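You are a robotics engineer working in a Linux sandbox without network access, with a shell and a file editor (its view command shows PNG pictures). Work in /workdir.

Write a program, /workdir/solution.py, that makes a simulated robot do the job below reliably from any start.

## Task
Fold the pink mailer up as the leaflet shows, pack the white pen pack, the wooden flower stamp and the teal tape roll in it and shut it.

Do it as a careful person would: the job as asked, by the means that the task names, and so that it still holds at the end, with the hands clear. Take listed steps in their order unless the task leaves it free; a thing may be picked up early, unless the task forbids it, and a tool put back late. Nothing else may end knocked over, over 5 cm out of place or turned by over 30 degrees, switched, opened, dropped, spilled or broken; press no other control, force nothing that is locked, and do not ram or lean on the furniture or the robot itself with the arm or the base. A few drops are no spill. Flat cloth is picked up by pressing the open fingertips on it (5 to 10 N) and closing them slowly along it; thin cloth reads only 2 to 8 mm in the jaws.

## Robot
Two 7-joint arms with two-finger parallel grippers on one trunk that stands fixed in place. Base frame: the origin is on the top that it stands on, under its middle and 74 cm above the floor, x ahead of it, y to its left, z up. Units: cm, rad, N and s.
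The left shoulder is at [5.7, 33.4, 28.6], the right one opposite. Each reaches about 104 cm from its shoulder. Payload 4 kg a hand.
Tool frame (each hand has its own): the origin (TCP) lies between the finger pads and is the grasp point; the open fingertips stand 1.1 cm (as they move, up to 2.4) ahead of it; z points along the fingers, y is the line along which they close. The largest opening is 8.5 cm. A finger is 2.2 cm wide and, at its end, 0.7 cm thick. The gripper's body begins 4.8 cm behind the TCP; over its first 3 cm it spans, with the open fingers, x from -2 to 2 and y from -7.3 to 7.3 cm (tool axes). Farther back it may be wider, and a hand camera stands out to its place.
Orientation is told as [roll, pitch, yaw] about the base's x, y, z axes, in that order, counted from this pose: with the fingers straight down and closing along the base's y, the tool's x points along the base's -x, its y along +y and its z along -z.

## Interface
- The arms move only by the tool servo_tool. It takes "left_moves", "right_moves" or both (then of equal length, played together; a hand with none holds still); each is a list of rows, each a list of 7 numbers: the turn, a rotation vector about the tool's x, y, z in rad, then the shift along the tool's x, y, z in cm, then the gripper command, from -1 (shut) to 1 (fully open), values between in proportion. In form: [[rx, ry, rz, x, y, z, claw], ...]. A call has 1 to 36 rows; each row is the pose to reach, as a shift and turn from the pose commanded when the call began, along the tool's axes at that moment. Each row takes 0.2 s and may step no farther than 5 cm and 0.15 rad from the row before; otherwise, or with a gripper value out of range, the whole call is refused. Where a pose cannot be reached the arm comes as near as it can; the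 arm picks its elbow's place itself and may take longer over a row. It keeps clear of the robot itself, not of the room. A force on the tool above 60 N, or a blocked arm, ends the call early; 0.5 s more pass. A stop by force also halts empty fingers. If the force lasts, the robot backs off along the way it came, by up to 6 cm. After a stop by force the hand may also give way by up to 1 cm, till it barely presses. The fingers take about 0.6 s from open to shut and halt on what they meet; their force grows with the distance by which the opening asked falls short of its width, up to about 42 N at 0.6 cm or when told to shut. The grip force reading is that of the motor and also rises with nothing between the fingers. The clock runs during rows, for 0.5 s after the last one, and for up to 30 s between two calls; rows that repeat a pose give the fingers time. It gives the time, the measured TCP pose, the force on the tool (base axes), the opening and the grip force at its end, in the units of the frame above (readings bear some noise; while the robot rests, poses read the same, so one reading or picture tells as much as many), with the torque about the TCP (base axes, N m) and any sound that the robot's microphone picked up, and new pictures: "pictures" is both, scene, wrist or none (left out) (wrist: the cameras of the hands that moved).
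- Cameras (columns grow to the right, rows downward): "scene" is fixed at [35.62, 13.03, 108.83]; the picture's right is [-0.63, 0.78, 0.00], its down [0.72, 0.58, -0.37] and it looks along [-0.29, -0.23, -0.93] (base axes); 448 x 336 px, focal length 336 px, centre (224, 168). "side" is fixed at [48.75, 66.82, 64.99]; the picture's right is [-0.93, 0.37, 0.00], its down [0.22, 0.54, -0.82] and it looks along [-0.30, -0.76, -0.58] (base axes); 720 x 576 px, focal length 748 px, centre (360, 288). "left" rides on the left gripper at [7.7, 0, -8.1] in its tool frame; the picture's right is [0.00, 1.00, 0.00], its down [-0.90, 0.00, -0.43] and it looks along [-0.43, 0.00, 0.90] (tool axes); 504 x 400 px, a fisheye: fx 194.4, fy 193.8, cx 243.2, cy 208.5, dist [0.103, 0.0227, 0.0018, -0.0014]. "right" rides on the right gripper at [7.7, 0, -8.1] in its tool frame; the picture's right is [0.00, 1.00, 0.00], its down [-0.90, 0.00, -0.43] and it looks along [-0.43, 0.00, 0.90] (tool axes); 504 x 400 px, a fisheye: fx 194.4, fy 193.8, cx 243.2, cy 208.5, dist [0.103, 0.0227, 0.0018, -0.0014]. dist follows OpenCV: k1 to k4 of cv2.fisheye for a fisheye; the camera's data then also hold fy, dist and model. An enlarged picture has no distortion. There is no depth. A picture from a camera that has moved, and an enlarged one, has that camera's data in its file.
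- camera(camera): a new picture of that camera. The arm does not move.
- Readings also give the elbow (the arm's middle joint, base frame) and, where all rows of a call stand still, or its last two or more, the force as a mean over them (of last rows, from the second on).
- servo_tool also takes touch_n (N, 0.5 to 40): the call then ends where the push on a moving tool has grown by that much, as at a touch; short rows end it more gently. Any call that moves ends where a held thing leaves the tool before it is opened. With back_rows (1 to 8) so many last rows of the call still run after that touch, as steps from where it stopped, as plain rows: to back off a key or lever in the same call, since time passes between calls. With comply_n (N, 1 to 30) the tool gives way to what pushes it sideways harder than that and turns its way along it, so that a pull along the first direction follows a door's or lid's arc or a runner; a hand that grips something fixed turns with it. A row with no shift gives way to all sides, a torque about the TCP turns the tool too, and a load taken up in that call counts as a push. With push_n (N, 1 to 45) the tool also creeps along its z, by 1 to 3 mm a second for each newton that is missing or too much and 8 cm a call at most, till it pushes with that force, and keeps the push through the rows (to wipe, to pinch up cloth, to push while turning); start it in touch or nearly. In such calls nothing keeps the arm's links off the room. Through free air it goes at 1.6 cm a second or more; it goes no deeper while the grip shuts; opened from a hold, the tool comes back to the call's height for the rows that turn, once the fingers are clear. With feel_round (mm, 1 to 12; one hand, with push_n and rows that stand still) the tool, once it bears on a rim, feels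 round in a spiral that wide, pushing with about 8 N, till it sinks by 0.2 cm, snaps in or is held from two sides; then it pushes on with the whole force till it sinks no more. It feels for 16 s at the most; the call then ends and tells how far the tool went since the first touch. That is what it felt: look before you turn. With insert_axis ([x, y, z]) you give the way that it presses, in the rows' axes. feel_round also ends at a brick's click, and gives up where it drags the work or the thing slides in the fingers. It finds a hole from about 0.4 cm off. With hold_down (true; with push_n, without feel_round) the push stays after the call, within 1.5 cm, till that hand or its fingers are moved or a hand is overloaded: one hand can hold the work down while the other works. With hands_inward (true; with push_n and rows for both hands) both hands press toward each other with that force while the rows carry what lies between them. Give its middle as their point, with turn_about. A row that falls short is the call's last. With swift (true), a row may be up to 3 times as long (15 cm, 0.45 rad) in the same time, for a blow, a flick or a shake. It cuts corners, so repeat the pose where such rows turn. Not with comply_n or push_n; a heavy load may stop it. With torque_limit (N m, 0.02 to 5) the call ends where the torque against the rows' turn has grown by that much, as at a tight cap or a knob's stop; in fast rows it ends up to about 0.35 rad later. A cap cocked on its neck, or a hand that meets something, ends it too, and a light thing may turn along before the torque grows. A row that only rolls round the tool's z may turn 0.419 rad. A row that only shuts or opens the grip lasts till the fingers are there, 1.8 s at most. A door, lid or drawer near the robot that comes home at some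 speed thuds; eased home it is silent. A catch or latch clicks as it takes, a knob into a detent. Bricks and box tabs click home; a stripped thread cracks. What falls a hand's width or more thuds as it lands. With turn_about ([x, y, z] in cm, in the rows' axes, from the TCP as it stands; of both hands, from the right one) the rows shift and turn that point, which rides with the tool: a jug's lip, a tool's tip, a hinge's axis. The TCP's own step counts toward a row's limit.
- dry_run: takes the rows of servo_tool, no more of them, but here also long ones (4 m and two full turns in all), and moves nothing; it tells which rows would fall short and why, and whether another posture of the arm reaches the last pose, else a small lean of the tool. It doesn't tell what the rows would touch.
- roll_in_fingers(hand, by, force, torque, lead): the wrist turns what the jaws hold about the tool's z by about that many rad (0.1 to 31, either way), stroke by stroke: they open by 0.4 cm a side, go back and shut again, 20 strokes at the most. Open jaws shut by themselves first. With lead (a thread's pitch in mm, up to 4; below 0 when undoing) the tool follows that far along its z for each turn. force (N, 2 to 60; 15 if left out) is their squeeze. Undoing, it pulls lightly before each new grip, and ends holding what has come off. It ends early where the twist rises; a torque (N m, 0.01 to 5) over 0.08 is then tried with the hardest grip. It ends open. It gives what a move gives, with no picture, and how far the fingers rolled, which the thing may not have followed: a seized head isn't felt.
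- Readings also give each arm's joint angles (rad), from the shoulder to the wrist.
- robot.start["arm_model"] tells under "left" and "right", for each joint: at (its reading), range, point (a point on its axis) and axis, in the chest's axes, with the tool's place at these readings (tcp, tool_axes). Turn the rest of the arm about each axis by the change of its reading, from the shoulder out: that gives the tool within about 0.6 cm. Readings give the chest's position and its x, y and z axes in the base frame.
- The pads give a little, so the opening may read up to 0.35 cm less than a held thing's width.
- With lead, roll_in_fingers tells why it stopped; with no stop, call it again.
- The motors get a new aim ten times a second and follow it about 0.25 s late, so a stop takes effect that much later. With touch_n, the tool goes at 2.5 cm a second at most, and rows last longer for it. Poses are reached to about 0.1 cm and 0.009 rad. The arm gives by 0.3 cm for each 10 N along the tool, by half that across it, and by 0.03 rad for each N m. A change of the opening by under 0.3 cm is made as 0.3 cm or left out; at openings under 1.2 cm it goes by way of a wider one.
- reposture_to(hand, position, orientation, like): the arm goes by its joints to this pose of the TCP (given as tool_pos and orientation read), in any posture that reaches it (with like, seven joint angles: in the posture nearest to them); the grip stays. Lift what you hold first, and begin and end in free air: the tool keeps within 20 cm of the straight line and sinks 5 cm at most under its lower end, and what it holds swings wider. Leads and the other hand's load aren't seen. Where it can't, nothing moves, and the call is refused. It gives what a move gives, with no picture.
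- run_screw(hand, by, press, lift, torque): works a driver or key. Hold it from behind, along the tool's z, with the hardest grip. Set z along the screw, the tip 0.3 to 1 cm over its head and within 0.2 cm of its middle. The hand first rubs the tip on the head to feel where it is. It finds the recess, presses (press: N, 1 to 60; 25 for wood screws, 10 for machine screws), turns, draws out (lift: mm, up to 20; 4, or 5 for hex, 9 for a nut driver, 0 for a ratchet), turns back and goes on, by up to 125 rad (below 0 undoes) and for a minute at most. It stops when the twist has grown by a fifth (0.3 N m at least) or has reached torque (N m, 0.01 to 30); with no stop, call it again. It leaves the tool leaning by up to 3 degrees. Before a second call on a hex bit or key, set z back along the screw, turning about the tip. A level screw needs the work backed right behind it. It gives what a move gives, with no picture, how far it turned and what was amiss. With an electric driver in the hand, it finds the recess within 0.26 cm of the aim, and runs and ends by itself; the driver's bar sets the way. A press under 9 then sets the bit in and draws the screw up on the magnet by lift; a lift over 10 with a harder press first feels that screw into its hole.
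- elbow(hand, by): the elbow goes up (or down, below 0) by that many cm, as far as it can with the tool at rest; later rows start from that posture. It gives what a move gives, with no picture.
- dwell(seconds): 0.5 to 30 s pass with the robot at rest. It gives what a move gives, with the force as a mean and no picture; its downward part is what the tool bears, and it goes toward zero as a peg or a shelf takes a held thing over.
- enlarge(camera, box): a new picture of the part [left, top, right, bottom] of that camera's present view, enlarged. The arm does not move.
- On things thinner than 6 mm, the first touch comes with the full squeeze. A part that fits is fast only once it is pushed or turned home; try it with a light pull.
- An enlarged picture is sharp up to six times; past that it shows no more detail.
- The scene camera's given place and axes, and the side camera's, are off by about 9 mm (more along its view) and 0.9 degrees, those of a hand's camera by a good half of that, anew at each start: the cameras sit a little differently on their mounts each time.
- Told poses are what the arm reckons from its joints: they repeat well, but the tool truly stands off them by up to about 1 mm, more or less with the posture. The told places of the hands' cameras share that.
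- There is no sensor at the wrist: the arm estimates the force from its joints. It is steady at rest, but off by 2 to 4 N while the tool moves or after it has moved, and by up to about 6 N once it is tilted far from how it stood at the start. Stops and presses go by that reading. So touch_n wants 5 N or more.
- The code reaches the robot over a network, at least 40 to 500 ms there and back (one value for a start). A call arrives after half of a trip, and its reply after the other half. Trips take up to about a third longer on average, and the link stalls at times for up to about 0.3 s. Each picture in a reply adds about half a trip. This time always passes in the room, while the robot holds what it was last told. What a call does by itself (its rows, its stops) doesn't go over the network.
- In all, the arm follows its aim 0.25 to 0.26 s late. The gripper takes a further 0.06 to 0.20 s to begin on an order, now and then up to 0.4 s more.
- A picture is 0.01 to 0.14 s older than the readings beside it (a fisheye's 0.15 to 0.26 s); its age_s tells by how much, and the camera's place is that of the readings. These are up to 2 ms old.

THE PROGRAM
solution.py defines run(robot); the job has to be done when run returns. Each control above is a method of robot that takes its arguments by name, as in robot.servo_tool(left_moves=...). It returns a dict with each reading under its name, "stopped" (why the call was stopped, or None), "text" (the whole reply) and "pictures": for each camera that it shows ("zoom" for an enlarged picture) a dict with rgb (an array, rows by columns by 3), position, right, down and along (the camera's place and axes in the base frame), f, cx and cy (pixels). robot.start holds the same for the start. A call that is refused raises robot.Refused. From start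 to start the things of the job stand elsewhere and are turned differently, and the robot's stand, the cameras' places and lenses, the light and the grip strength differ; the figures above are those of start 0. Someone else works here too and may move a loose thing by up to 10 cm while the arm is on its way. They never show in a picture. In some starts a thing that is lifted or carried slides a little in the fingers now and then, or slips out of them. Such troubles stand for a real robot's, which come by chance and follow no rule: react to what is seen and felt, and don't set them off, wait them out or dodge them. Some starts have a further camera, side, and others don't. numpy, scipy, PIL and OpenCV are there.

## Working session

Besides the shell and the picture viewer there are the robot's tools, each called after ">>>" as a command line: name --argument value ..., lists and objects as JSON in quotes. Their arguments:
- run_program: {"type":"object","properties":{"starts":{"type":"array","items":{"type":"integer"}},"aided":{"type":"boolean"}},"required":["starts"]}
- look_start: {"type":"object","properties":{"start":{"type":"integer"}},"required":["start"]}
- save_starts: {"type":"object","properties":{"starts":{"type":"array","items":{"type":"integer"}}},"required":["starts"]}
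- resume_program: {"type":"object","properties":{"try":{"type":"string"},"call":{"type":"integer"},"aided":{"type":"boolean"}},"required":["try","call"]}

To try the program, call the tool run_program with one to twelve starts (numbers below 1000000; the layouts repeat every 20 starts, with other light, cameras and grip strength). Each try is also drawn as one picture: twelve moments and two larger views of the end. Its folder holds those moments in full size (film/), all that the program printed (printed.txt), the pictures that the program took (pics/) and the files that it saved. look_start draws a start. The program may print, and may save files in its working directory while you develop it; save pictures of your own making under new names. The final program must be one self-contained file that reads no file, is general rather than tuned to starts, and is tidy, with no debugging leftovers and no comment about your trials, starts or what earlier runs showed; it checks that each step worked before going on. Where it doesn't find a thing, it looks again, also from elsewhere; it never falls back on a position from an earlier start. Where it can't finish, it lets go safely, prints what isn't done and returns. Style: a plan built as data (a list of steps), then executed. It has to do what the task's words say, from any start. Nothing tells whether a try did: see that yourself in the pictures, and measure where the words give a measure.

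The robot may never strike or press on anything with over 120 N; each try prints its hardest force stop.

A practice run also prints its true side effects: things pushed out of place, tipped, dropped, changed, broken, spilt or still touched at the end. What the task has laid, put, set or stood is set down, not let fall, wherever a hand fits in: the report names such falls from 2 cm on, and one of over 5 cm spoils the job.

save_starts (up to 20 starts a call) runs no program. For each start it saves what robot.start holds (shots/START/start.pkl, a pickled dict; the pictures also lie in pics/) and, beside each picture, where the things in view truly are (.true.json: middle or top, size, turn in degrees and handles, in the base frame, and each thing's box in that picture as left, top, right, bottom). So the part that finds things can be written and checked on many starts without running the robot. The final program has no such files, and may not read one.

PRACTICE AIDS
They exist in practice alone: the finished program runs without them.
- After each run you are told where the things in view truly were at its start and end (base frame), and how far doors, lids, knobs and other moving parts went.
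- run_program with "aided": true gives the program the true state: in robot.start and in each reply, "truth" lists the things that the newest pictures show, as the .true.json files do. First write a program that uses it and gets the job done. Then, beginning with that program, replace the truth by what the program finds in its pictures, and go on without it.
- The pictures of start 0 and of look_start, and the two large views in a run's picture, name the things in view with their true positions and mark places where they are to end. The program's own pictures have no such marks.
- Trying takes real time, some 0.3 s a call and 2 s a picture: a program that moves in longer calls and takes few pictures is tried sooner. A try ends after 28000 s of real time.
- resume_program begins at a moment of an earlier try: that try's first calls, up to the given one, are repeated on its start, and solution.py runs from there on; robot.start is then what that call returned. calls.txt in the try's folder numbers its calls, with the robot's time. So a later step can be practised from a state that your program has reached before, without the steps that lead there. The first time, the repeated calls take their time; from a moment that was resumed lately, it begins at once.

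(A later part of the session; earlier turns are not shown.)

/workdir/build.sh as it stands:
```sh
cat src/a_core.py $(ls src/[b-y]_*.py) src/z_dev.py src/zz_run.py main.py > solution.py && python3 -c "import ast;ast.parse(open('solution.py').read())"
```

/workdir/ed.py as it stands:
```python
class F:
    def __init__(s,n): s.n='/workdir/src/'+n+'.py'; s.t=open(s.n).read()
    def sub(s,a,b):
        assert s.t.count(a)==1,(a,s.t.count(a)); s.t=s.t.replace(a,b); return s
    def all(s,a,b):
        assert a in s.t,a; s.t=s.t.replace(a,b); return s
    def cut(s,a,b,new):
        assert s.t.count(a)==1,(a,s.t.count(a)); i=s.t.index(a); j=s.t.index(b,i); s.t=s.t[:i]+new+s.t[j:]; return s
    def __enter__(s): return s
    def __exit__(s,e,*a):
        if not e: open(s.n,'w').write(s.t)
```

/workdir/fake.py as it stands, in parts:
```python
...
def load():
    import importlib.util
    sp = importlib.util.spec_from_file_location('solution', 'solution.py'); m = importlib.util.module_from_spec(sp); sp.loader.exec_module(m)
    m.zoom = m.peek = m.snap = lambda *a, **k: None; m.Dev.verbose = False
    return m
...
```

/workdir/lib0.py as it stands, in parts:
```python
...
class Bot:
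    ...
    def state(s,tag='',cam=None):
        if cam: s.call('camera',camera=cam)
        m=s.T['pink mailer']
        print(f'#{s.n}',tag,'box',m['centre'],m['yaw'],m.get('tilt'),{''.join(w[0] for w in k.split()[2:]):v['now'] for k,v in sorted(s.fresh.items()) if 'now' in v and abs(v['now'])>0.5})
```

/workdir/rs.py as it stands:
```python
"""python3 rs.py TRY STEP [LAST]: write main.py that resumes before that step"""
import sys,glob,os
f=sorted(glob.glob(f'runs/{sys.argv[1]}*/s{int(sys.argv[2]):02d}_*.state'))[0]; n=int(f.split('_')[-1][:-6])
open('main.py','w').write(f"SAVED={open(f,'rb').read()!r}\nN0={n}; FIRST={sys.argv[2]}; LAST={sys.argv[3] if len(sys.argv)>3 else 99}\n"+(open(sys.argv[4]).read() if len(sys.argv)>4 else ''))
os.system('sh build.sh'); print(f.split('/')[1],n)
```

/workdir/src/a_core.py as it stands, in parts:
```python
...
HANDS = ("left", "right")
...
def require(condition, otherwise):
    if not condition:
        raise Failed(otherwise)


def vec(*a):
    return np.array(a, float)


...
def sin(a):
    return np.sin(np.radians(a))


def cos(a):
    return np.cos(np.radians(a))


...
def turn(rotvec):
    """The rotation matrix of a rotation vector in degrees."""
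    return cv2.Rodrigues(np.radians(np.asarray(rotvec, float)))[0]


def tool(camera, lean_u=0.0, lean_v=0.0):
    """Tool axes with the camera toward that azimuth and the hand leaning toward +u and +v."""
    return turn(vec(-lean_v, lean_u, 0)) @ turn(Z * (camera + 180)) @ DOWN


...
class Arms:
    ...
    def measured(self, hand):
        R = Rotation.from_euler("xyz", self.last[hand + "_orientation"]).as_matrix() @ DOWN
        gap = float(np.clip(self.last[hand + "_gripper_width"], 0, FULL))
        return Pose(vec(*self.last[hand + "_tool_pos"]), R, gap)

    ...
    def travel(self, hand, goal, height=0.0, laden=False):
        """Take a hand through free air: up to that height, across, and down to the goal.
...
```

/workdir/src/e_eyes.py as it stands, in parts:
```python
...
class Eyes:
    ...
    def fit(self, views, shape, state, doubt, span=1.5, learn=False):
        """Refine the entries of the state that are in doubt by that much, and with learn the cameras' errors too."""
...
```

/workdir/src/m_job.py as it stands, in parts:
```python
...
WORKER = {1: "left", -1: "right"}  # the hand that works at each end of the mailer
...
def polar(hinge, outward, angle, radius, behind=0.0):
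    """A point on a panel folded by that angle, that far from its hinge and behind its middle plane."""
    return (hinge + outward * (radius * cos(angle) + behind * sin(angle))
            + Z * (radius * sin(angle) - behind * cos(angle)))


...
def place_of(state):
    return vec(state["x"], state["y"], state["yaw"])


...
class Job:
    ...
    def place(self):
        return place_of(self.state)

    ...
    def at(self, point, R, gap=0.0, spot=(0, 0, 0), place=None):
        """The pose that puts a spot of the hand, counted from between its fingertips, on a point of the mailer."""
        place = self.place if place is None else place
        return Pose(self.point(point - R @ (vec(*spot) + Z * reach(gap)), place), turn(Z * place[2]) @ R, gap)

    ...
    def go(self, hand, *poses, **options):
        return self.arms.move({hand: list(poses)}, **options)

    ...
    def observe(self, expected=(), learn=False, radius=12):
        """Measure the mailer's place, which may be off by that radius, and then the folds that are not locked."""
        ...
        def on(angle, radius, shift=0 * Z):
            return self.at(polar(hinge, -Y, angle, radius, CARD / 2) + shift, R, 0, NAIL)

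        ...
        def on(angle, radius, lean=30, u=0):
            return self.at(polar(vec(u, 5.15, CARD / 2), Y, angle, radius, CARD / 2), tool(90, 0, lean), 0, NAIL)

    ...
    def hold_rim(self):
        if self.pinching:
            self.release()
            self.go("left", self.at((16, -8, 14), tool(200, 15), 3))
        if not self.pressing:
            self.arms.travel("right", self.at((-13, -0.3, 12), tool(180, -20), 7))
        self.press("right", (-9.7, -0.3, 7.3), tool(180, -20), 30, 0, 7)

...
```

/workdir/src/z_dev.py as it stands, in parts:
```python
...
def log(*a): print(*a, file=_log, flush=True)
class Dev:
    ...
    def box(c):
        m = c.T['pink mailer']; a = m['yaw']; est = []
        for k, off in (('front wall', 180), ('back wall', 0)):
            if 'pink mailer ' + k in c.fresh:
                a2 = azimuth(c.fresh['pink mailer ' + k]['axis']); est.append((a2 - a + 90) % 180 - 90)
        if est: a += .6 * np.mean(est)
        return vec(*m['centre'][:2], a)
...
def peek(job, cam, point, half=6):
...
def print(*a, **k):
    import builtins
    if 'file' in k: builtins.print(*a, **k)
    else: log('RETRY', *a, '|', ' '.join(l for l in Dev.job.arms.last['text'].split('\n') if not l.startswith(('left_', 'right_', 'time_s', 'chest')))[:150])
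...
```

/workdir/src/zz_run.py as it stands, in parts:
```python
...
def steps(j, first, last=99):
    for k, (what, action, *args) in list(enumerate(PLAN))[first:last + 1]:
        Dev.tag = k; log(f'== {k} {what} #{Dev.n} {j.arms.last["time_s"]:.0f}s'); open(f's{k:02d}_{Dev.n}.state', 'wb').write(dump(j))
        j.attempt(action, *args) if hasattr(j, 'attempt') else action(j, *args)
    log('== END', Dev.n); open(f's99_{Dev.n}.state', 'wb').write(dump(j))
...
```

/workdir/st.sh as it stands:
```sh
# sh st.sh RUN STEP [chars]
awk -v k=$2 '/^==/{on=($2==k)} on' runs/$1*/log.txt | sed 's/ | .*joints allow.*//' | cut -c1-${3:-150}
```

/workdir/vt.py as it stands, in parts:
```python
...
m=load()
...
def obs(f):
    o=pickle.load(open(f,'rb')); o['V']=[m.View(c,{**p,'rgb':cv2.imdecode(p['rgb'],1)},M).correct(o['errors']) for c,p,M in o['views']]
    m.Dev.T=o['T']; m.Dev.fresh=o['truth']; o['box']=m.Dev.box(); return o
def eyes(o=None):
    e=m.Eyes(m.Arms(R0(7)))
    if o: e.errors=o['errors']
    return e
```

```bash
cd /workdir && sed -n '80,250p' runs/067_start8147/calls.txt | awk '{printf "%s:%s:%s ", $1, $2, substr($4,1,1)}'; for d in runs/066* runs/068*; do echo; echo -n "${d#runs/} "; for s in 3 6 7 8 11 12; do echo -n "[$s] "; sh st.sh ${d#runs/} $s 300 | grep -o -E ' (bw|l)=[-0-9~/?]+' | tail -3 | tr -d '\n'; echo -n ' '; done; done
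```

```text
80:118.7:e 81:118.8:e 82:118.9:c 83:119.0:c 84:121.3:s 85:124.1:s 86:126.9:s 87:128.9:s 88:135.4:d 89:140.0:s 90:140.8:s 91:142.1:s 92:143.4:s 93:153.4:r 94:153.5:e 95:153.6:e 96:153.7:c 97:153.8:c 98:157.7:s 99:162.7:r 100:164.6:s 101:164.7:e 102:164.8:e 103:164.9:c 104:165.0:c 105:167.7:s 106:168.9:s 107:171.5:s 108:175.2:s 109:175.3:e 110:175.4:e 111:175.6:c 112:175.7:c 113:180.0:s 114:183.6:s 115:188.1:d 116:190.5:s 117:190.6:e 118:190.7:e 119:190.8:c 120:190.9:c 121:194.1:s 122:197.7:s 123:202.3:d 124:204.7:s 125:204.7:e 126:204.8:e 127:204.9:c 128:205.1:c 129:208.7:s 130:210.9:s 131:214.7:s 132:216.4:s 133:216.5:e 134:216.6:e 135:216.7:c 136:216.8:c 137:218.9:s 138:220.1:s 139:224.8:r 140:224.9:e 141:225.0:e 142:225.1:c 143:225.2:c 144:230.1:s 145:237.6:r 146:239.3:s 147:241.6:s 148:245.3:s 149:247.2:s 150:247.2:e 151:247.3:e 152:247.4:c 153:247.5:c 154:249.6:s 155:251.2:s 156:256.8:r 157:256.9:e 158:257.0:e 159:257.1:c 160:257.2:c 161:262.3:s 162:269.8:r 163:271.5:s 164:273.8:s 165:277.5:s 166:279.2:s 167:279.3:e 168:279.4:e 169:279.5:c 170:279.6:c 171:282.7:s 172:284.7:s 173:285.6:s 174:287.6:s 175:287.7:e 176:287.8:e 177:287.9:c 178:288.0:c 179:292.8:s 180:293.8:s 181:294.7:s 182:295.7:s 183:296.7:s 184:297.6:s 185:298.8:s 186:300.0:s 187:301.8:s 188:303.8:s 189:304.6:s 190:307.0:s 191:308.3:s 192:309.2:s 193:309.3:e 194:309.4:e 195:309.5:c 196:309.6:c 197:310.8:s 198:311.8:s 199:313.0:s 200:315.5:r 201:317.9:s 202:318.0:e 203:318.1:e 204:318.2:c 205:318.4:c 206:319.9:s 207:321.1:s 208:325.5:s 209:326.5:s 210:326.6:e 211:326.7:e 212:326.8:c 213:326.9:c 214:328.8:s 215:332.4:s 216:337.0:d 217:339.3:s 218:339.4:e 219:339.5:e 220:339.6:c 221:339.7:c 222:342.0:s 223:345.5:s 224:350.1:d 225:352.5:s 226:352.6:e 227:352.7:e 228:352.8:c 229:352.9:c 230:355.4:s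 231:357.3:s 232:358.3:s 233:360.3:s 234:360.3:e 235:360.4:e 236:360.6:c 237:360.7:c 238:364.4:s 239:365.4:s 240:366.5:s 241:368.0:s 242:368.9:s 243:369.9:s 244:370.9:s 245:372.1:s 246:373.8:s 247:375.5:s 248:376.3:s 249:377.3:s 250:378.0:s 
066_start343 [3]  l=-21 bw=86 bw=85~0/86 [6]  bw=73 [7]  bw=86 l=2 bw=88~0/86 [8]  bw=83 bw=84 bw=88 [11]  bw=89 [12]  
066_start350 [3]  l=-22 bw=86 bw=85~0/86 [6]  bw=75 bw=74 [7]  bw=86 l=2 bw=88~0/86 [8]  bw=83 bw=88 bw=89 [11]  bw=89 [12]  
066_start351 [3]  l=-23 bw=86 bw=86~0/86 [6]  bw=76 [7]  bw=87 l=2 bw=88~0/87 [8]  bw=87 bw=88 bw=89 [11]  bw=89 [12]  
066_start353 [3]  l=-22 bw=86 bw=85~0/86 [6]  bw=75 [7]  bw=87 l=2 bw=88~0/87 [8]  bw=84 bw=88 bw=89 [11]  bw=89 [12]  
066_start354 [3]  l=-21 bw=85 bw=85~0/85 [6]  bw=74 [7]  bw=86 l=3 bw=88~0/86 [8]  l=2 bw=82 bw=88 [11]  bw=89 [12]  
066_start355 [3]  l=-22 bw=86 bw=86~0/86 [6]  bw=77 [7]  bw=87 l=2 bw=89~0/87 [8]  bw=85 bw=86 bw=88 [11]  bw=89 [12]  
066_start356 [3]  l=-22 bw=86 bw=85~0/86 [6]  bw=73 bw=71 [7]  l=2 bw=85 bw=87~0/85 [8]  bw=80~0/81 bw=82 bw=88 [11]  bw=89 [12]  
066_start357 [3]  l=-22 bw=86 bw=84~0/86 [6]  bw=75 bw=71 bw=72 [7]  bw=85 l=2 bw=87~0/85 [8]  l=2 bw=88 bw=89 [11]  bw=89 [12]  
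066_start358 [3]  l=-21 bw=85 bw=86~0/85 [6]  bw=75 bw=73 [7]  bw=86 l=3 bw=87~0/86 [8]  bw=84 bw=83 bw=88 [11]  bw=89 [12]  
066_start359 [3]  l=-23 bw=86 bw=86~0/86 [6]  bw=75 [7]  bw=87 l=3 bw=89~0/87 [8]  bw=84 bw=88 bw=89 [11]  bw=89 [12]  
068_start343 [3]  l=-22 bw=86 bw=85~0/86 [6]  bw=75 bw=73 [7]  l=3 bw=85 bw=87~0/85 [8]  bw=83 bw=88 bw=89 [11]  bw=89 [12]  
068_start8147 [3]  l=-21 bw=86 bw=85~0/86 [6]  bw=75 [7]  bw=86 l=2 bw=88~0/86 [8]  bw=83 bw=88 bw=89 [11]  bw=89 [12]  
```

```bash
cd /workdir && cat > e11.py <<'EOF'
def main(j):
    j.arms.aim = {h: j.arms.measured(h)._replace(gap=j.arms.aim[h].gap) for h in HANDS}
    j.observe({'back': 75})
    log('truth', Dev.box(), {k[12:]: round(v['now'], 1) for k, v in Dev.seen.items() if 'now' in v})
    s = 1; hand, R = WORKER[s], tool(270, 32 * s, 22)
    j.arms.travel(hand, j.at((17 * s, 0, 14), R))
    for p in [(17, 0, 14), (14.5, .5, 16.25), (12 * s, 1, 18.5), (11.7, 8, 18.5), (11.5 * s, 14, 18.5), (9.7, 14, 16.2), (8 * s, 14, 14)] + [(7.5, v, 14) for v in (12, 9.3, 7.3, 5.3, 7, 9)] + [(13 * s, 9, 18.5), (13 * s, 0, 18.5)]:
        j.go(hand, j.at(p, R), pictures='both'); peek(j, 'side', (4, 6, 12), 20)
    j.observe({'back': 86})
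EOF
python3 rs.py 068_start8147 7 7 e11.py
```

```text
068_start8147 128
```

>>> resume_program --try "067_start8147" --call 128 --aided true

```text
start 8147: the program ran to its end; ended at 225 s after 42 calls; force stops 0; side effects: mailer front is still touched; picture: runs/071_start8147/film.png
truly, at the start (base frame, cm): pink mailer middle [22.4, -19.7, 0.2], turned 72.0 degrees; white pen pack middle [9.0, 14.7, 1.8], turned 95.0 degrees; pink mailer inside top [22.0, -19.5, 0.3], turned 72.0 degrees; wooden flower stamp middle [21.9, 14.0, 1.8], turned -175.0 degrees; teal tape roll middle [29.3, 18.2, 1.7], turned 95.0 degrees; pink mailer front wall middle [30.7, -22.3, 0.2], turned to -0.0 degrees (shut 90.0, open 0.0); pink mailer left front ear middle [27.2, -33.0, 0.2], turned to -0.0 degrees (shut 90.0, open 0.0); pink mailer right front ear middle [34.0, -11.5, 0.2], turned to -0.0 degrees (shut 90.0, open 0.0); pink mailer right inner wall middle [28.6, 0.2, 0.2], turned to 0.0 degrees (shut 90.0, open 0.0); pink mailer right wall top middle [27.5, -3.5, 0.2], turned to 0.0 degrees (shut 90.0, open 0.0); order board middle [17.0, 15.5, 0.5], turned 95.0 degrees; pink mailer left outer wall middle [18.4, -32.1, 0.2], turned to -0.0 degrees (shut 90.0, open 0.0); pink mailer right outer wall middle [26.3, -7.3, 0.2], turned to -0.0 degrees (shut 90.0, open 0.0); pink mailer left wall top middle [17.2, -35.9, 0.2], turned to 0.0 degrees (shut 90.0, open 0.0); pink mailer left inner wall middle [16.1, -39.6, 0.2], turned to 0.0 degrees (shut 90.0, open 0.0)
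truly, at the end (base frame, cm): pink mailer middle [27.5, -19.8, 0.2], turned 77.0 degrees; white pen pack middle [9.0, 14.7, 1.8], turned 95.0 degrees; pink mailer inside top [27.1, -19.7, 0.3], turned 77.0 degrees; wooden flower stamp middle [21.9, 14.0, 1.8], turned -175.0 degrees; teal tape roll middle [29.3, 18.2, 1.7], turned 95.0 degrees; pink mailer left front ear middle [30.1, -31.9, 3.7], turned to 0.0 degrees (shut 90.0, open 0.0); pink mailer front wall middle [32.5, -20.9, 3.8], turned to 89.9 degrees (shut 90.0, open 0.0); pink mailer left outer wall middle [24.7, -32.5, 0.2], turned to 0.1 degrees (shut 90.0, open 0.0); pink mailer right lid wing middle [23.5, -7.7, 12.3], turned to 0.2 degrees (shut 90.0, open 0.0); pink mailer left back ear middle [19.2, -29.4, 3.6], turned to -14.1 degrees (shut 90.0, open 0.0); pink mailer back wall middle [22.1, -18.6, 3.8], turned to 85.0 degrees (shut 90.0, open 0.0); pink mailer left wall top middle [23.8, -36.4, 0.2], turned to -0.0 degrees (shut 90.0, open 0.0); pink mailer left lid wing middle [18.7, -29.0, 12.3], turned to 0.1 degrees (shut 90.0, open 0.0); pink mailer lid middle [21.0, -18.3, 12.4], turned to -4.1 degrees (shut 90.0, open 0.0); pink mailer right front ear middle [32.2, -11.7, 3.7], turned to 92.4 degrees (shut 90.0, open 0.0); pink mailer tuck flap middle [19.8, -18.1, 20.5], turned to 0.7 degrees (shut 90.0, open 0.0)
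truly, parts that move: pink mailer front wall turns from 90 (shut) to 0 (open) degrees: -0 at the start, -6.4 to 90.4 on the way, 89.9 at the end; pink mailer left front ear turns from 90 (shut) to 0 (open) degrees: -0 at the start, -0 to -0 on the way, 0 at the end; pink mailer right front ear turns from 90 (shut) to 0 (open) degrees: -0 at the start, -0 to 159.3 on the way, 92.4 at the end; pink mailer right inner wall turns from 90 (shut) to 0 (open) degrees: 0 at the start, 0 to 0 on the way, -0 at the end; pink mailer right wall top turns from 90 (shut) to 0 (open) degrees: 0 at the start, 0 to 0 on the way, -0 at the end; pink mailer left outer wall turns from 90 (shut) to 0 (open) degrees: -0 at the start, -0 to 0.3 on the way, 0.1 at the end; pink mailer right outer wall turns from 90 (shut) to 0 (open) degrees: -0 at the start, -0.1 to 0.7 on the way, 0 at the end; pink mailer left wall top turns from 90 (shut) to 0 (open) degrees: 0 at the start, 0 to 0 on the way, -0 at the end
```

```bash
cd /workdir && cut -c1-400 runs/071_start8147/log.txt; ls runs/071_start8147/pics | grep zoom.png | tr '\n' ' '
```

```text
  see#134 n=567 1.0s err(0.13,-0.11,0.0) bw=68~0/72
truth [ 27.5  -19.8   77.61] {'right wall top': -0.0, 'right inner wall': -0.0, 'left front ear': 0.0, 'front wall': 90.0, 'right outer wall': 0.0, 'right front ear': 92.4, 'left outer wall': 0.2, 'right back ear': 88.9, 'left back ear': -14.2, 'back wall': 71.9, 'right lid wing': 0.2, 'left wall top': -0.0}
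#136 209s L(16.9,0.0,14.0|0.0) F(-1,-1,-0) d(0.1,0.2,-0|0) bw=72 fw=90 lbe=-14 rbe=89 rfe=92
#139 210s L(14.4,0.5,16.2|0.0) F(-2,-0,-1) d(0.1,0.2,-0|0) 
#141 211s L(12.0,1.0,18.5|0.0) F(-0,-0,-0) d(0.1,0.2,-0|0) 
#143 212s L(11.7,8.0,18.5|0.0) F(-0,-1,0) d(0.1,0.2,-0|0) l=-7 rbe-
#145 214s L(11.4,14.0,18.5|0.0) F(-1,-2,1) d(0.1,0.2,-0|0) 
#147 215s L(9.7,14.0,16.1|0.0) F(1,0,1) d(0.1,0.2,-0|0) 
#149 216s L(7.9,14.0,14.0|0.0) F(-2,0,1) d(0.1,0.2,-0|0) rbe=89
#151 217s L(7.4,11.9,14.0|0.0) F(-1,-0,-1) d(0.1,0.2,-0|0) bw=74
#153 218s L(7.5,9.3,14.0|0.0) F(-1,1,0) d(0.1,0.2,-0|0) bw=82 rfe-
#155 219s L(7.5,7.3,14.0|0.0) F(-1,-0,0) d(0.1,0.2,-0|0) bw=90
#157 220s L(7.5,5.3,13.9|0.0) F(-2,2,2) d(0.1,-0.0,-1|0) bw=93 l=2
#159 220s L(7.4,7.0,14.0|0.0) F(-1,-1,0) d(0.1,0.2,-0|0) bw=90 l=-4
#161 222s L(7.5,9.0,14.0|0.0) F(-3,-1,0) d(0.1,0.2,-0|0) bw=85
#163 223s L(12.9,9.0,18.5|0.0) F(-2,-0,-2) d(0.1,0.2,-0|0) rfe=92 rbe-
#165 224s L(13.0,0.0,18.5|0.0) F(-1,0,1) d(0.1,0.2,-0|0) 
  see#170 n=546 1.1s err(0.09,-0.08,0.4) bw=83~0/85
real 111.0599753856659
157_zoom.png 158_zoom.png 164_zoom.png 166_zoom.png 168_zoom.png 170_zoom.png 172_zoom.png 174_zoom.png 176_zoom.png 178_zoom.png 180_zoom.png 182_zoom.png 184_zoom.png 186_zoom.png 188_zoom.png 190_zoom.png 192_zoom.png 193_zoom.png 194_zoom.png 
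```

```bash
cd /workdir && cat vt.py | head -40; cat t16.py | head -30; ls runs/066_start350 | tr '\n' ' '; ls -d runs/06[0-9]* | tr '\n' ' '; df -h . | tail -1
```

```text
"""helpers for offline vision tests"""
import pickle,json,glob,time,numpy as np,cv2
from PIL import Image
from fake import load
m=load()
def truth(n):
    T={}
    for f in glob.glob(f'shots/{n}/pics/*.true.json'):
        t=json.load(open(f)); t=t['things'] if isinstance(t,dict) else t
        T.update({x['name']:x for x in t})
    return T
class R0:
    def __init__(s,n): s.start=pickle.load(open(f'shots/{n}/start.pkl','rb'))
def start(n):
    a=m.Arms(R0(n)); e=m.Eyes(a); P=a.robot.start['pictures']
    return e,[m.View(k,P[k],a.measured(k).R if k in m.HANDS else np.eye(3)) for k in m.CAMERAS]
def draw(views,shape,state,w=600,span=.3,crop=False):
    out=[]
    for v in views:
        im=v.picture['rgb']; k=3; im=cv2.resize(im,None,fx=k,fy=k,interpolation=cv2.INTER_CUBIC); parts=shape.parts(state)
        o,l,_=m.rim(parts,v.eye); Q=v.project(m.placed(parts,o,l))*k
        for q in Q: cv2.circle(im,tuple(np.clip(q,-9,9999).astype(int)),2,(0,0,255),-1)
        for q in v.match(shape,parts,span)[2]: cv2.circle(im,tuple((q*k).astype(int)),2,(0,255,0),-1)
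        if crop:
            Q=np.clip(Q,0,im.shape[1::-1]); c=(Q.min(0)+Q.max(0))/2; h=max(np.ptp(Q,axis=0).max()*.75,40); im=cv2.getRectSubPix(im,(int(2*h),int(1.6*h)),tuple(map(float,c)))
        out.append(cv2.resize(im,(w,int(w*.8)),interpolation=cv2.INTER_AREA))
    return np.hstack(out)
def save(rows): 
    W=max(r.shape[1] for r in rows); Image.fromarray(np.vstack([np.pad(r,((0,0),(0,W-r.shape[1]),(0,0))) for r in rows])).save('v/m.png')
def obs(f):
    o=pickle.load(open(f,'rb')); o['V']=[m.View(c,{**p,'rgb':cv2.imdecode(p['rgb'],1)},M).correct(o['errors']) for c,p,M in o['views']]
    m.Dev.T=o['T']; m.Dev.fresh=o['truth']; o['box']=m.Dev.box(); return o
def eyes(o=None):
    e=m.Eyes(m.Arms(R0(7)))
    if o: e.errors=o['errors']
    return e
from vt import *
import sys
m.Eyes.spot=m._spot
w=m.woody; G=float(sys.argv[1]); m.STAMP.colour=lambda *a: G*w(*a)
res={'look':[], 'item':[]}
for f in sorted(glob.glob('runs/06[246]*/o*_look.pkl')+glob.glob('runs/06[246]*/o*_item.pkl')):
    o=pickle.load(open(f,'rb')); kind=f[-8:-4]
    if (o['step'] not in (15,17) if kind=='look' else o['info'][0]!=m.STAMP.name or abs(o['info'][1]['z']-.3)<1e-6): continue
    o=obs(f); e=eyes(o); th=m.STAMP; V=[v for v in o['V'] if v.index!=1]; t=o['T'][th.name]
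    if th.name not in o['truth']: continue
    s=e.spot(V,th,o['info'][1],38 if kind=='look' else 12)
    res[kind].append((round(m.certainty(V,th,s),2), round(float(np.hypot(*(m.foot_of(s)-t['centre'])[:2])),2), round((s['yaw']-t['yaw'])%180-90), f[14:22]))
for k,r in res.items(): print(G,k,len(r),'low c',sorted(r)[:5],'\n   err',sorted(r,key=lambda x:-x[1])[:4],'yaw',max(abs(x[2]) for x in r), 'mean err',np.mean([x[1] for x in r]).round(3))
calls.txt film film.png log.txt o005_box.pkl o012_box.pkl o016_box.pkl o021_box.pkl o030_box.pkl o045_box.pkl o050_box.pkl o060_box.pkl o068_box.pkl o073_box.pkl o086_box.pkl o092_box.pkl o099_box.pkl o106_box.pkl o113_box.pkl o120_box.pkl o127_box.pkl o143_box.pkl o151_box.pkl o158_box.pkl o165_box.pkl o172_box.pkl o179_box.pkl o199_box.pkl o206_box.pkl o210_look.pkl o219_item.pkl o222_item.pkl o231_box.pkl o237_box.pkl o245_box.pkl o246_item.pkl o251_box.pkl o258_box.pkl o259_item.pkl o263_look.pkl o269_item.pkl o272_item.pkl o275_item.pkl o284_box.pkl o288_look.pkl o295_item.pkl o298_item.pkl o307_box.pkl o313_box.pkl o321_box.pkl o322_item.pkl o327_look.pkl o333_item.pkl o336_item.pkl o345_box.pkl o351_box.pkl o359_box.pkl o360_item.pkl o366_box.pkl o373_box.pkl o380_box.pkl o390_box.pkl o395_box.pkl o402_box.pkl o413_box.pkl o427_box.pkl pics printed.txt s00_0.state s01_12.state s02_30.state s03_62.state s04_86.state s05_99.state s06_106.state s07_113.state s08_120.state s09_143.state s10_158.state s11_165.state s12_172.state s13_172.state s14_199.state s15_206.state s16_247.state s17_259.state s18_323.state s19_361.state s20_380.state s21_402.state s22_413.state s99_430.state solution.py runs/060_start301 runs/061_start301 runs/062_start311 runs/062_start312 runs/062_start313 runs/062_start314 runs/062_start315 runs/062_start316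 runs/062_start317 runs/062_start318 runs/062_start319 runs/062_start320 runs/063_start311 runs/064_start341 runs/064_start342 runs/064_start343 runs/064_start344 runs/064_start345 runs/064_start346 runs/064_start347 runs/064_start348 runs/064_start349 runs/064_start352 runs/065_start343 runs/066_start343 runs/066_start350 runs/066_start351 runs/066_start353 runs/066_start354 runs/066_start355 runs/066_start356 runs/066_start357 runs/066_start358 runs/066_start359 runs/067_start1000 runs/067_start10189 runs/067_start2021 runs/067_start3042 runs/067_start4063 runs/067_start5084 runs/067_start6105 runs/067_start7126 runs/067_start8147 runs/067_start9168 runs/068_start343 runs/068_start8147 runs/069_start8147 /dev/vda        252G  6.6G   75G   9% /
```

```bash
cd /workdir && : > main.py && sh build.sh && cat > t17.py <<'EOF'
from vt import *
import sys
def hv(place,back,lid,s=-1):
    p=m.polar(m.polar(m.vec(8.17*s,5.15,.15),m.Y,back,7.33),m.Y,back+lid,5.7)
    return m.vec(*place[:2],0)+m.turn(m.Z*place[2])@p
for f in sorted(glob.glob('runs/06[2468]*/o*_box.pkl')):
    o=pickle.load(open(f,'rb'))
    if not (o['step']==19 and 'front' in o['info'][1] or o['step']==7): continue
    o=obs(f); e=eyes(o); V=o['V']; st={**o['state'],'lid':0}
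    loose={'lid':4} if o['step']==19 else {'lid':4,'back':4}
    r=e.fit(V,m.Mailer,st,{'x':3,'y':3,'yaw':10,**loose},.6).state
    T={k[12:]:v['now'] for k,v in o['truth'].items() if 'now' in v}
    bw,l=T.get('back wall',89.3),T.get('lid',np.nan)
    Yv=m.turn(m.Z*o['box'][2])@m.Y; t=hv(o['box'],bw,l)
    print(f[5:17],o['step'],f"true bw {bw:.1f} l {l:.1f} | old bw {st['back']:.1f} | new bw {r['back']:.1f} l {r['lid']:.1f} | hinge err old {(t-hv(m.place_of(st),st['back'],0))@Yv:.2f} new {(t-hv(m.place_of(r),r['back'],r['lid']))@Yv:.2f}")
EOF
python3 t17.py | sort -k2,2n -s
```

```text
062_start311 7 true bw 86.2 l 2.7 | old bw 87.6 | new bw 85.1 l 4.6 | hinge err old 0.18 new 0.08
062_start312 7 true bw 85.5 l 2.6 | old bw 86.1 | new bw 83.4 l 4.1 | hinge err old -0.05 new -0.27
062_start313 7 true bw 86.7 l 2.9 | old bw 89.1 | new bw 87.0 l 3.0 | hinge err old 0.30 new 0.15
062_start314 7 true bw 84.4 l 1.8 | old bw 85.4 | new bw 84.5 l 1.5 | hinge err old 0.20 new 0.13
062_start315 7 true bw 85.1 l 2.6 | old bw 86.6 | new bw 82.8 l 5.6 | hinge err old 0.06 new -0.24
062_start316 7 true bw 87.2 l 3.0 | old bw 89.8 | new bw 87.8 l 2.7 | hinge err old 0.28 new 0.22
062_start317 7 true bw 87.2 l 2.9 | old bw 88.2 | new bw 86.0 l 5.0 | hinge err old 0.13 new 0.12
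062_start318 7 true bw 85.8 l 1.9 | old bw 86.5 | new bw 84.9 l 2.5 | hinge err old 0.08 new -0.01
062_start319 7 true bw 85.8 l 2.5 | old bw 87.3 | new bw 85.3 l 3.0 | hinge err old 0.14 new 0.00
062_start320 7 true bw 86.9 l 2.9 | old bw 88.5 | new bw 86.4 l 3.5 | hinge err old 0.15 new 0.01
064_start341 7 true bw 86.9 l 2.9 | old bw 89.2 | new bw 87.0 l 3.3 | hinge err old 0.34 new 0.19
064_start342 7 true bw 85.6 l 2.3 | old bw 88.2 | new bw 87.2 l -0.0 | hinge err old 0.33 new 0.08
064_start343 7 true bw 74.5 l -6.6 | old bw 71.3 | new bw 72.8 l -2.4 | hinge err old -0.46 new -0.35
064_start343 7 true bw 84.4 l -4.1 | old bw 83.0 | new bw 86.2 l -4.8 | hinge err old -0.35 new -0.08
064_start344 7 true bw 86.4 l 2.5 | old bw 88.4 | new bw 86.2 l 3.2 | hinge err old 0.11 new -0.04
064_start345 7 true bw 84.0 l 1.9 | old bw 85.4 | new bw 84.0 l 2.8 | hinge err old 0.16 new 0.11
064_start346 7 true bw 86.1 l 0.6 | old bw 86.0 | new bw 86.1 l -0.1 | hinge err old 0.00 new -0.00
064_start347 7 true bw 85.3 l 2.6 | old bw 87.6 | new bw 86.0 l 2.6 | hinge err old 0.05 new -0.13
064_start348 7 true bw 85.5 l 2.4 | old bw 87.7 | new bw 86.7 l 1.5 | hinge err old 0.24 new 0.14
064_start349 7 true bw 86.6 l 3.0 | old bw 88.9 | new bw 88.6 l 0.5 | hinge err old 0.19 new 0.16
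064_start352 7 true bw 86.5 l 2.9 | old bw 87.6 | new bw 84.8 l 4.2 | hinge err old 0.09 new -0.14
066_start343 7 true bw 86.1 l 2.5 | old bw 88.1 | new bw 85.7 l 3.4 | hinge err old 0.19 new 0.05
066_start350 7 true bw 86.2 l 2.2 | old bw 88.0 | new bw 86.9 l 1.7 | hinge err old 0.15 new 0.07
066_start351 7 true bw 86.8 l 1.6 | old bw 88.4 | new bw 87.2 l 1.8 | hinge err old 0.31 new 0.23
066_start353 7 true bw 86.6 l 1.8 | old bw 88.1 | new bw 85.2 l 4.3 | hinge err old 0.17 new -0.05
066_start354 7 true bw 86.0 l 2.7 | old bw 87.9 | new bw 86.1 l 2.7 | hinge err old 0.07 new -0.07
066_start355 7 true bw 86.8 l 2.3 | old bw 88.7 | new bw 88.3 l 0.6 | hinge err old 0.22 new 0.19
066_start356 7 true bw 85.4 l 1.8 | old bw 86.8 | new bw 85.0 l 2.8 | hinge err old 0.14 new -0.00
066_start357 7 true bw 85.0 l 2.2 | old bw 86.9 | new bw 84.1 l 4.1 | hinge err old 0.29 new 0.02
066_start358 7 true bw 85.6 l 2.6 | old bw 87.0 | new bw 84.1 l 4.2 | hinge err old 0.06 new -0.17
066_start359 7 true bw 86.9 l 2.9 | old bw 89.2 | new bw 87.9 l 1.9 | hinge err old 0.29 new 0.19
068_start343 7 true bw 85.4 l 2.6 | old bw 86.9 | new bw 84.5 l 3.7 | hinge err old 0.12 new -0.02
068_start814 7 true bw 86.2 l 1.9 | old bw 88.0 | new bw 86.2 l 2.6 | hinge err old 0.27 new 0.16
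064_start342 19 true bw 89.3 l -2.6 | old bw 89.5 | new bw 89.5 l -1.2 | hinge err old 0.02 new -0.05
064_start343 19 true bw 89.4 l -6.6 | old bw 89.5 | new bw 89.5 l -5.8 | hinge err old 0.71 new 0.14
064_start345 19 true bw 89.4 l -2.4 | old bw 89.5 | new bw 89.5 l -2.0 | hinge err old 0.28 new 0.08
064_start346 19 true bw 89.4 l -4.1 | old bw 89.5 | new bw 89.5 l -4.4 | hinge err old 0.33 new -0.02
064_start347 19 true bw 89.3 l -2.6 | old bw 89.5 | new bw 89.5 l -2.8 | hinge err old 0.02 new -0.04
064_start348 19 true bw 89.4 l -2.3 | old bw 89.5 | new bw 89.5 l -1.1 | hinge err old 0.05 new -0.02
064_start349 19 true bw 89.3 l -2.5 | old bw 89.5 | new bw 89.5 l -3.8 | hinge err old 0.37 new 0.12
064_start352 19 true bw 89.3 l -2.6 | old bw 89.5 | new bw 89.5 l -2.0 | hinge err old 0.16 new -0.00
066_start343 19 true bw 89.3 l -2.3 | old bw 89.5 | new bw 89.5 l -2.3 | hinge err old 0.31 new 0.10
066_start350 19 true bw 89.3 l -2.9 | old bw 89.5 | new bw 89.5 l -3.0 | hinge err old 0.21 new -0.21
066_start351 19 true bw 89.3 l -3.5 | old bw 89.5 | new bw 89.5 l -3.7 | hinge err old 0.62 new 0.27
066_start353 19 true bw 89.4 l -2.8 | old bw 89.5 | new bw 89.5 l -1.7 | hinge err old 0.22 new 0.07
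066_start354 19 true bw 89.3 l -2.6 | old bw 89.5 | new bw 89.5 l -2.4 | hinge err old 0.17 new -0.06
066_start355 19 true bw 89.3 l -2.7 | old bw 89.5 | new bw 89.5 l -3.7 | hinge err old 0.25 new -0.12
066_start356 19 true bw 89.4 l -2.5 | old bw 89.5 | new bw 89.5 l -2.6 | hinge err old 0.17 new 0.05
066_start357 19 true bw 89.3 l -2.7 | old bw 89.5 | new bw 89.5 l -2.4 | hinge err old 0.08 new -0.14
066_start358 19 true bw 89.4 l -2.2 | old bw 89.5 | new bw 89.5 l -2.7 | hinge err old 0.16 new -0.07
066_start359 19 true bw 89.4 l -2.6 | old bw 89.5 | new bw 89.5 l -1.9 | hinge err old 0.21 new 0.04
068_start343 19 true bw 89.4 l -2.6 | old bw 89.5 | new bw 89.5 l -2.6 | hinge err old 0.27 new 0.04
068_start814 19 true bw 89.4 l -3.0 | old bw 89.5 | new bw 89.5 l -2.5 | hinge err old 0.16 new -0.07
```

```bash
cd /workdir && cp -r src v/src_bak5 && python3 - <<'EOF'
from ed import F
with F('m_job') as f:
    f.sub("""            return self.at(vec(8.17 * s, 5.35 + 0.6 * max(0, -cos(angle)), z) + radius * along - ahead * back, R)
""", """            give = 0.6 * max(0, -cos(angle)) - 5.7 * sin(np.clip(self.state["lid"], -12, 5))
            return self.at(vec(8.17 * s, 5.3 + give, z) + radius * along - ahead * back, R)
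""")
    f.sub('''"""Fold a wing of the lid far inward, so that it springs back to square."""''',
          '''"""Fold a wing of the lid far inward, wherever the lid leans, so that it springs back to square."""''')
    f.sub("""            self.hold_rim()
        self.arms.travel(hand, on(-22, 5.5, 18.5), 16)
""", """            self.hold_rim()
        self.observe({"lid": 0})
        self.arms.travel(hand, on(-22, 5.5, 18.5), 16)
""")
    f.sub("""lid, flap = self.state.get("lid", 0), self.state.get("flap", 0)""", """lid, flap = self.state["lid"], self.state.get("flap", 0)""")
    f.sub("""require(self.state["back"] > 82, "the back wall leans back")""", """require(self.state["back"] > 79.5, "the back wall leans back")""")
    f.sub("""if radius > 20 else [0]:""", """if radius > 20 and not self.locked else [0]:""")
EOF
sed -n '395,440p' runs/067_start8147/calls.txt | awk '{printf "%s:%s:%s ", $1, $2, substr($4,1,1)}'; echo;  sed -n '372,410p' runs/068_start8147/calls.txt | awk '{printf "%s:%s:%s ", $1, $2, substr($4,1,1)}'
```

```text
395:502.5:c 396:502.6:c 397:504.6:s 398:507.1:s 399:508.5:s 400:508.6:e 401:508.7:e 402:508.8:c 403:508.9:c 404:509.4:c 405:510.6:s 406:513.0:s 407:514.4:s 408:516.0:s 409:516.1:e 410:516.2:e 411:516.3:c 412:516.4:c 413:516.8:c 414:518.4:s 415:519.4:s 416:521.3:s 417:521.4:e 418:521.5:e 419:521.6:c 420:521.7:c 421:524.0:s 422:525.3:s 423:527.7:s 424:529.4:s 425:529.5:e 426:529.5:e 427:529.7:c 428:529.8:c 429:532.2:s 430:536.0:s 431:540.6:d 432:543.2:s 433:543.2:e 434:543.3:e 435:543.5:c 436:543.6:c 437:545.6:s 438:546.6:s 439:547.9:s 440:549.3:s 
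372:445.7:e 373:445.8:c 374:445.9:c 375:446.3:c 376:447.7:s 377:450.1:s 378:451.5:s 379:453.8:s 380:453.9:e 381:454.0:e 382:454.1:c 383:454.2:c 384:454.6:c 385:456.5:s 386:457.5:s 387:460.2:s 388:460.3:e 389:460.4:e 390:460.5:c 391:460.6:c 392:462.1:s 393:463.4:s 394:465.8:s 395:466.8:s 396:466.8:e 397:466.9:e 398:467.0:c 399:467.1:c 400:469.6:s 401:473.4:s 402:477.9:d 403:480.5:s 404:480.6:e 405:480.7:e 406:480.8:c 407:480.9:c 408:483.1:s 409:484.8:s 410:486.1:s 
```

```bash
cd /workdir && cat > e12.py <<'EOF'
def main(j):
    j.arms.aim = {h: j.arms.measured(h)._replace(gap=j.arms.aim[h].gap) for h in HANDS}
    steps(j, FIRST, LAST)
EOF
python3 rs.py 068_start8147 19 22 e12.py
```

```text
068_start8147 385
```

>>> resume_program --try "067_start8147" --call 414 --aided true

```text
start 8147: the program ran to its end; ended at 619 s after 88 calls; force stops 0; side effects: none; picture: runs/072_start8147/film.png
truly, at the start (base frame, cm): pink mailer middle [22.4, -19.7, 0.2], turned 72.0 degrees; white pen pack middle [9.0, 14.7, 1.8], turned 95.0 degrees; pink mailer inside top [22.0, -19.5, 0.3], turned 72.0 degrees; wooden flower stamp middle [21.9, 14.0, 1.8], turned -175.0 degrees; teal tape roll middle [29.3, 18.2, 1.7], turned 95.0 degrees; pink mailer front wall middle [30.7, -22.3, 0.2], turned to -0.0 degrees (shut 90.0, open 0.0); pink mailer left front ear middle [27.2, -33.0, 0.2], turned to -0.0 degrees (shut 90.0, open 0.0); pink mailer right front ear middle [34.0, -11.5, 0.2], turned to -0.0 degrees (shut 90.0, open 0.0); pink mailer right inner wall middle [28.6, 0.2, 0.2], turned to 0.0 degrees (shut 90.0, open 0.0); pink mailer right wall top middle [27.5, -3.5, 0.2], turned to 0.0 degrees (shut 90.0, open 0.0); order board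 middle [17.0, 15.5, 0.5], turned 95.0 degrees; pink mailer left outer wall middle [18.4, -32.1, 0.2], turned to -0.0 degrees (shut 90.0, open 0.0); pink mailer right outer wall middle [26.3, -7.3, 0.2], turned to -0.0 degrees (shut 90.0, open 0.0); pink mailer left wall top middle [17.2, -35.9, 0.2], turned to 0.0 degrees (shut 90.0, open 0.0); pink mailer left inner wall middle [16.1, -39.6, 0.2], turned to 0.0 degrees (shut 90.0, open 0.0)
truly, at the end (base frame, cm): pink mailer middle [25.8, -7.7, 0.2], turned 104.0 degrees; white pen pack middle [27.8, -7.4, 1.2], turned -166.0 degrees; pink mailer inside top [25.4, -7.8, 0.3], turned 104.0 degrees; wooden flower stamp middle [22.5, -5.1, 1.2], turned -166.0 degrees; teal tape roll middle [24.1, -11.8, 1.1], turned 93.0 degrees; pink mailer right wall top middle [23.7, 1.0, 7.5], turned to 85.1 degrees (shut 90.0, open 0.0); pink mailer right front ear middle [26.5, 1.7, 3.7], turned to 89.5 degrees (shut 90.0, open 0.0); pink mailer right lid wing middle [23.7, 0.1, 4.6], turned to 90.7 degrees (shut 90.0, open 0.0); pink mailer right outer wall middle [23.6, 1.3, 3.8], turned to 89.6 degrees (shut 90.0, open 0.0); pink mailer right inner wall middle [23.8, 0.7, 4.0], turned to 94.3 degrees (shut 90.0, open 0.0); pink mailer lid middle [25.8, -7.8, 7.3], turned to 91.2 degrees (shut 90.0, open 0.0); pink mailer left wall top middle [28.0, -16.5, 7.4], turned to 92.7 degrees (shut 90.0, open 0.0); pink mailer front wall middle [30.9, -6.5, 3.8], turned to 89.4 degrees (shut 90.0, open 0.0); pink mailer tuck flap middle [30.6, -6.6, 3.8], turned to 88.4 degrees (shut 90.0, open 0.0); order board middle [17.0, 15.5, 0.5], turned 95.0 degrees; pink mailer left front ear middle [30.8, -15.8, 3.7], turned to 89.9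 degrees (shut 90.0, open 0.0)
truly, parts that move: pink mailer front wall turns from 90 (shut) to 0 (open) degrees: -0 at the start, -0 to 90.5 on the way, 89.4 at the end; pink mailer left front ear turns from 90 (shut) to 0 (open) degrees: -0 at the start, -0.1 to 158.7 on the way, 89.9 at the end; pink mailer right front ear turns from 90 (shut) to 0 (open) degrees: -0 at the start, -0 to 92.4 on the way, 89.5 at the end; pink mailer right inner wall turns from 90 (shut) to 0 (open) degrees: 0 at the start, 0 to 109.7 on the way, 94.3 at the end; pink mailer right wall top turns from 90 (shut) to 0 (open) degrees: 0 at the start, 0 to 88.4 on the way, 85.1 at the end; pink mailer left outer wall turns from 90 (shut) to 0 (open) degrees: -0 at the start, -0 to 90.4 on the way, 89.7 at the end; pink mailer right outer wall turns from 90 (shut) to 0 (open) degrees: -0 at the start, -0 to 90.4 on the way, 89.6 at the end; pink mailer left wall top turns from 90 (shut) to 0 (open) degrees: 0 at the start, 0 to 93.2 on the way, 92.7 at the end
```

```bash
cd /workdir && cut -c1-180 runs/072_start8147/log.txt
```

```text
== 19 fold in the first wing #387 518s
#388 520s R(-22.9,-15.0,18.0|5.0) F(-1,0,1) d(0.1,-0.3,-1|0) lfe=90 low=90 lwt=93 rbe=90 rfe=90 riw=92 row=90 rwt=87
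  see#393 n=386 0.4s err(-0.06,-0.20,-0.0)
#394 524s L(6.2,-5.0,3.8|3.2) F(1,-1,0) d(0.2,-0.1,0|0) bw=89 fw=90 liw=86 l=-7 low- rbe-
#395 525s L(6.3,-5.1,3.8|0.3) F(1,2,1) d(0.2,0.1,0|1) 
#396 527s L(10.0,-3.6,3.9|0.3) F(-0,-0,1) d(3.2,0.6,8|0) 
#397 528s L(6.3,-5.0,3.9|0.3) F(-1,-0,1) d(0.1,0.2,-0|0) 
  see#401 n=315 0.2s err(-0.02,-0.19,0.2) fw=90~0/90
  see#405 n=411 0.9s err(-0.02,-0.18,0.3) l=-7~0/-7
#407 536s R(-4.3,2.9,13.2|0.0) F(-1,-1,0) d(0.2,0.0,-1|0) bw=90 liw=87 llw=152 l=-8 riw=93 rwt=86 lfe-
#408 541s L(6.3,-5.3,3.9|0.3) F(2,1,0) R(-4.4,2.9,13.2|0.0) F(-1,-1,1) d(0.2,0.0,-1|0) bw=89 llw=151
#409 543s R(-13.9,0.1,13.2|0.0) F(1,0,1) d(0.2,-0.1,-0|0) lfe=90 llw=87 low=90 l-
  see#413 n=460 1.5s err(-0.06,-0.22,-0.1) llw=87~0/87
== 20 fold in the second wing #413 543s
#414 546s L(6.3,-5.3,4.1|3.2) F(0,-1,-0) d(0.3,-0.1,0|0) 
#415 547s L(7.1,-5.3,11.1|3.2) F(-0,-1,-2) d(0.3,-0.1,0|0) l=-7 bw- lfe-
#416 549s L(16.0,-8.0,14.0|2.9) F(-1,1,-1) d(0.3,-0.1,0|0) lfe=90 fw-
#418 554s rep right 0.08 
  see#424 n=552 1.1s err(0.00,-0.10,-0.1)
#425 560s R(-9.6,-0.3,7.4|7.0) F(-1,0,6) d(0.1,-0.0,0|0) bw=89 fw=90 lfe- riw-
#426 561s R(-9.7,-0.4,7.4|7.3) F(1,1,29) d(0.1,-0.0,0|1) 
  see#430 n=515 0.9s err(0.05,-0.16,0.1)
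  see#434 n=511 0.7s err(0.04,-0.15,0.0) l=-7~0/-7
#436 570s L(4.4,3.1,13.2|0.0) F(-1,-2,0) d(0.2,0.0,-0|1) l=-6 rbe=90 riw=94 rlw=158 bw- rfe- row-
#437 574s L(4.4,3.1,13.2|0.0) F(0,-1,0) R(-9.6,-0.3,7.3|7.3) F(-0,2,29) d(0.2,0.0,-0|1) rlw=157
#438 577s L(14.0,0.3,13.3|0.0) F(-2,1,-2) d(0.2,0.0,-0|0) bw=89 l=-5 rlw=91 row=90 rbe-
  see#442 n=498 1.5s err(0.04,-0.14,0.0) rlw=90~1/91
== 21 crease the flap #442 577s
#444 582s L(4.5,6.5,21.8|6.0) F(1,1,1) d(0.1,0.0,-0|0) row-
#445 584s L(4.5,6.4,21.9|0.3) F(3,-0,1) d(0.1,0.0,-0|0) l=-4
#446 586s L(4.5,7.3,18.3|0.3) F(2,-0,5) d(0.1,0.0,-0|0) bw=84 l=-26 rbe=89 tf=89 riw-
#447 589s L(4.5,7.3,18.3|0.3) F(2,-0,4) R(-9.7,-0.3,7.3|7.3) F(-0,2,28) d(0.1,0.0,-0|0) 
#448 590s L(4.5,1.2,20.1|0.3) F(2,2,-2) d(0.1,0.0,-0|0) bw=91 riw=94 rwt=85 tf=52 l- rbe-
#449 591s L(4.5,1.2,20.1|2.5) F(2,1,-2) d(0.1,0.0,-0|0) l=-5
#450 593s L(4.5,-0.1,25.4|0.0) F(1,-1,-3) d(0.1,0.0,-0|0) l=-7 tf=48
  see#454 n=472 1.5s err(-0.01,-0.16,0.2) l=-4~0/-7 tf=48~0/48
== 22 shut the lid #454 593s
#456 601s L(1.8,-0.8,11.5|5.0) F(-1,1,2) d(0.2,-0.0,-0|0) llw=89 l=38 tf=117 >> stopped in row 19 (left hand): the held thing left the tool; the commanded pose is now the measured 
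#457 603s L(1.9,-2.0,9.6|5.1) F(-2,3,2) d(0.2,-0.0,-0|0) l=56 rfe=90 tf=114 bw-
#458 605s L(1.7,-5.8,6.9|4.9) F(0,-1,2) d(0.2,-0.0,-0|0) fw=89 l=91 tf=89
#459 610s L(1.7,-5.7,6.8|4.9) F(1,-0,2) R(-9.6,-0.4,7.2|7.4) F(0,2,28) d(0.3,-0.1,-0|0) tf=88
#460 611s L(1.8,-5.7,8.3|4.9) F(1,-1,-1) d(0.3,-0.1,-0|0) 
#461 613s L(1.8,-5.8,17.3|4.9) F(-1,2,-1) d(0.3,-0.1,-0|0) bw=91 riw-
#462 614s R(-9.7,-0.3,9.1|7.9) F(-0,-0,-0) d(0.3,-0.1,-0|0)  >> stopped in row 1 (right hand): the held thing left the tool; the commanded pose is now the measured one
#463 614s R(-9.6,-0.4,9.8|7.0) F(-0,1,-1) d(0.3,-0.1,-0|0) 
#464 616s L(17.5,-10.4,19.9|4.9) F(-0,-1,-1) d(0.3,-0.1,-0|0) riw=94 rfe-
#465 617s R(-27.2,-11.7,18.6|7.0) F(1,2,0) d(0.3,-0.1,-0|0) rbe=90 rfe=90 row=90 bw- liw- llw- low-
  see#469 n=541 0.9s err(0.20,-0.10,-0.0)
== END 473
real 286.95599126815796
```

```bash
cd /workdir && python3 - <<'EOF'
from ed import F
with F('m_job') as f:
    f.sub("give = 0.6 * max(0, -cos(angle))", "give = (0.85 if self.pinching else 0.55) * max(0, -cos(angle))")
    f.sub("""max(0, -cos(angle)) - 5.7 * sin(np.clip(self.state["lid"], -12, 5))
            return self.at(vec(8.17 * s, 5.3 + give, z) + radius * along - ahead * back, R)
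""", """max(0, -cos(angle))
            hinge = vec(8.17 * s, 5.3 + give - 5.7 * sin(np.clip(self.state["lid"], -12, 5)), z)
            return self.at(hinge + radius * along - ahead * back, R)
""")
EOF
: > main.py; sh build.sh
```

```text
(no output)
```

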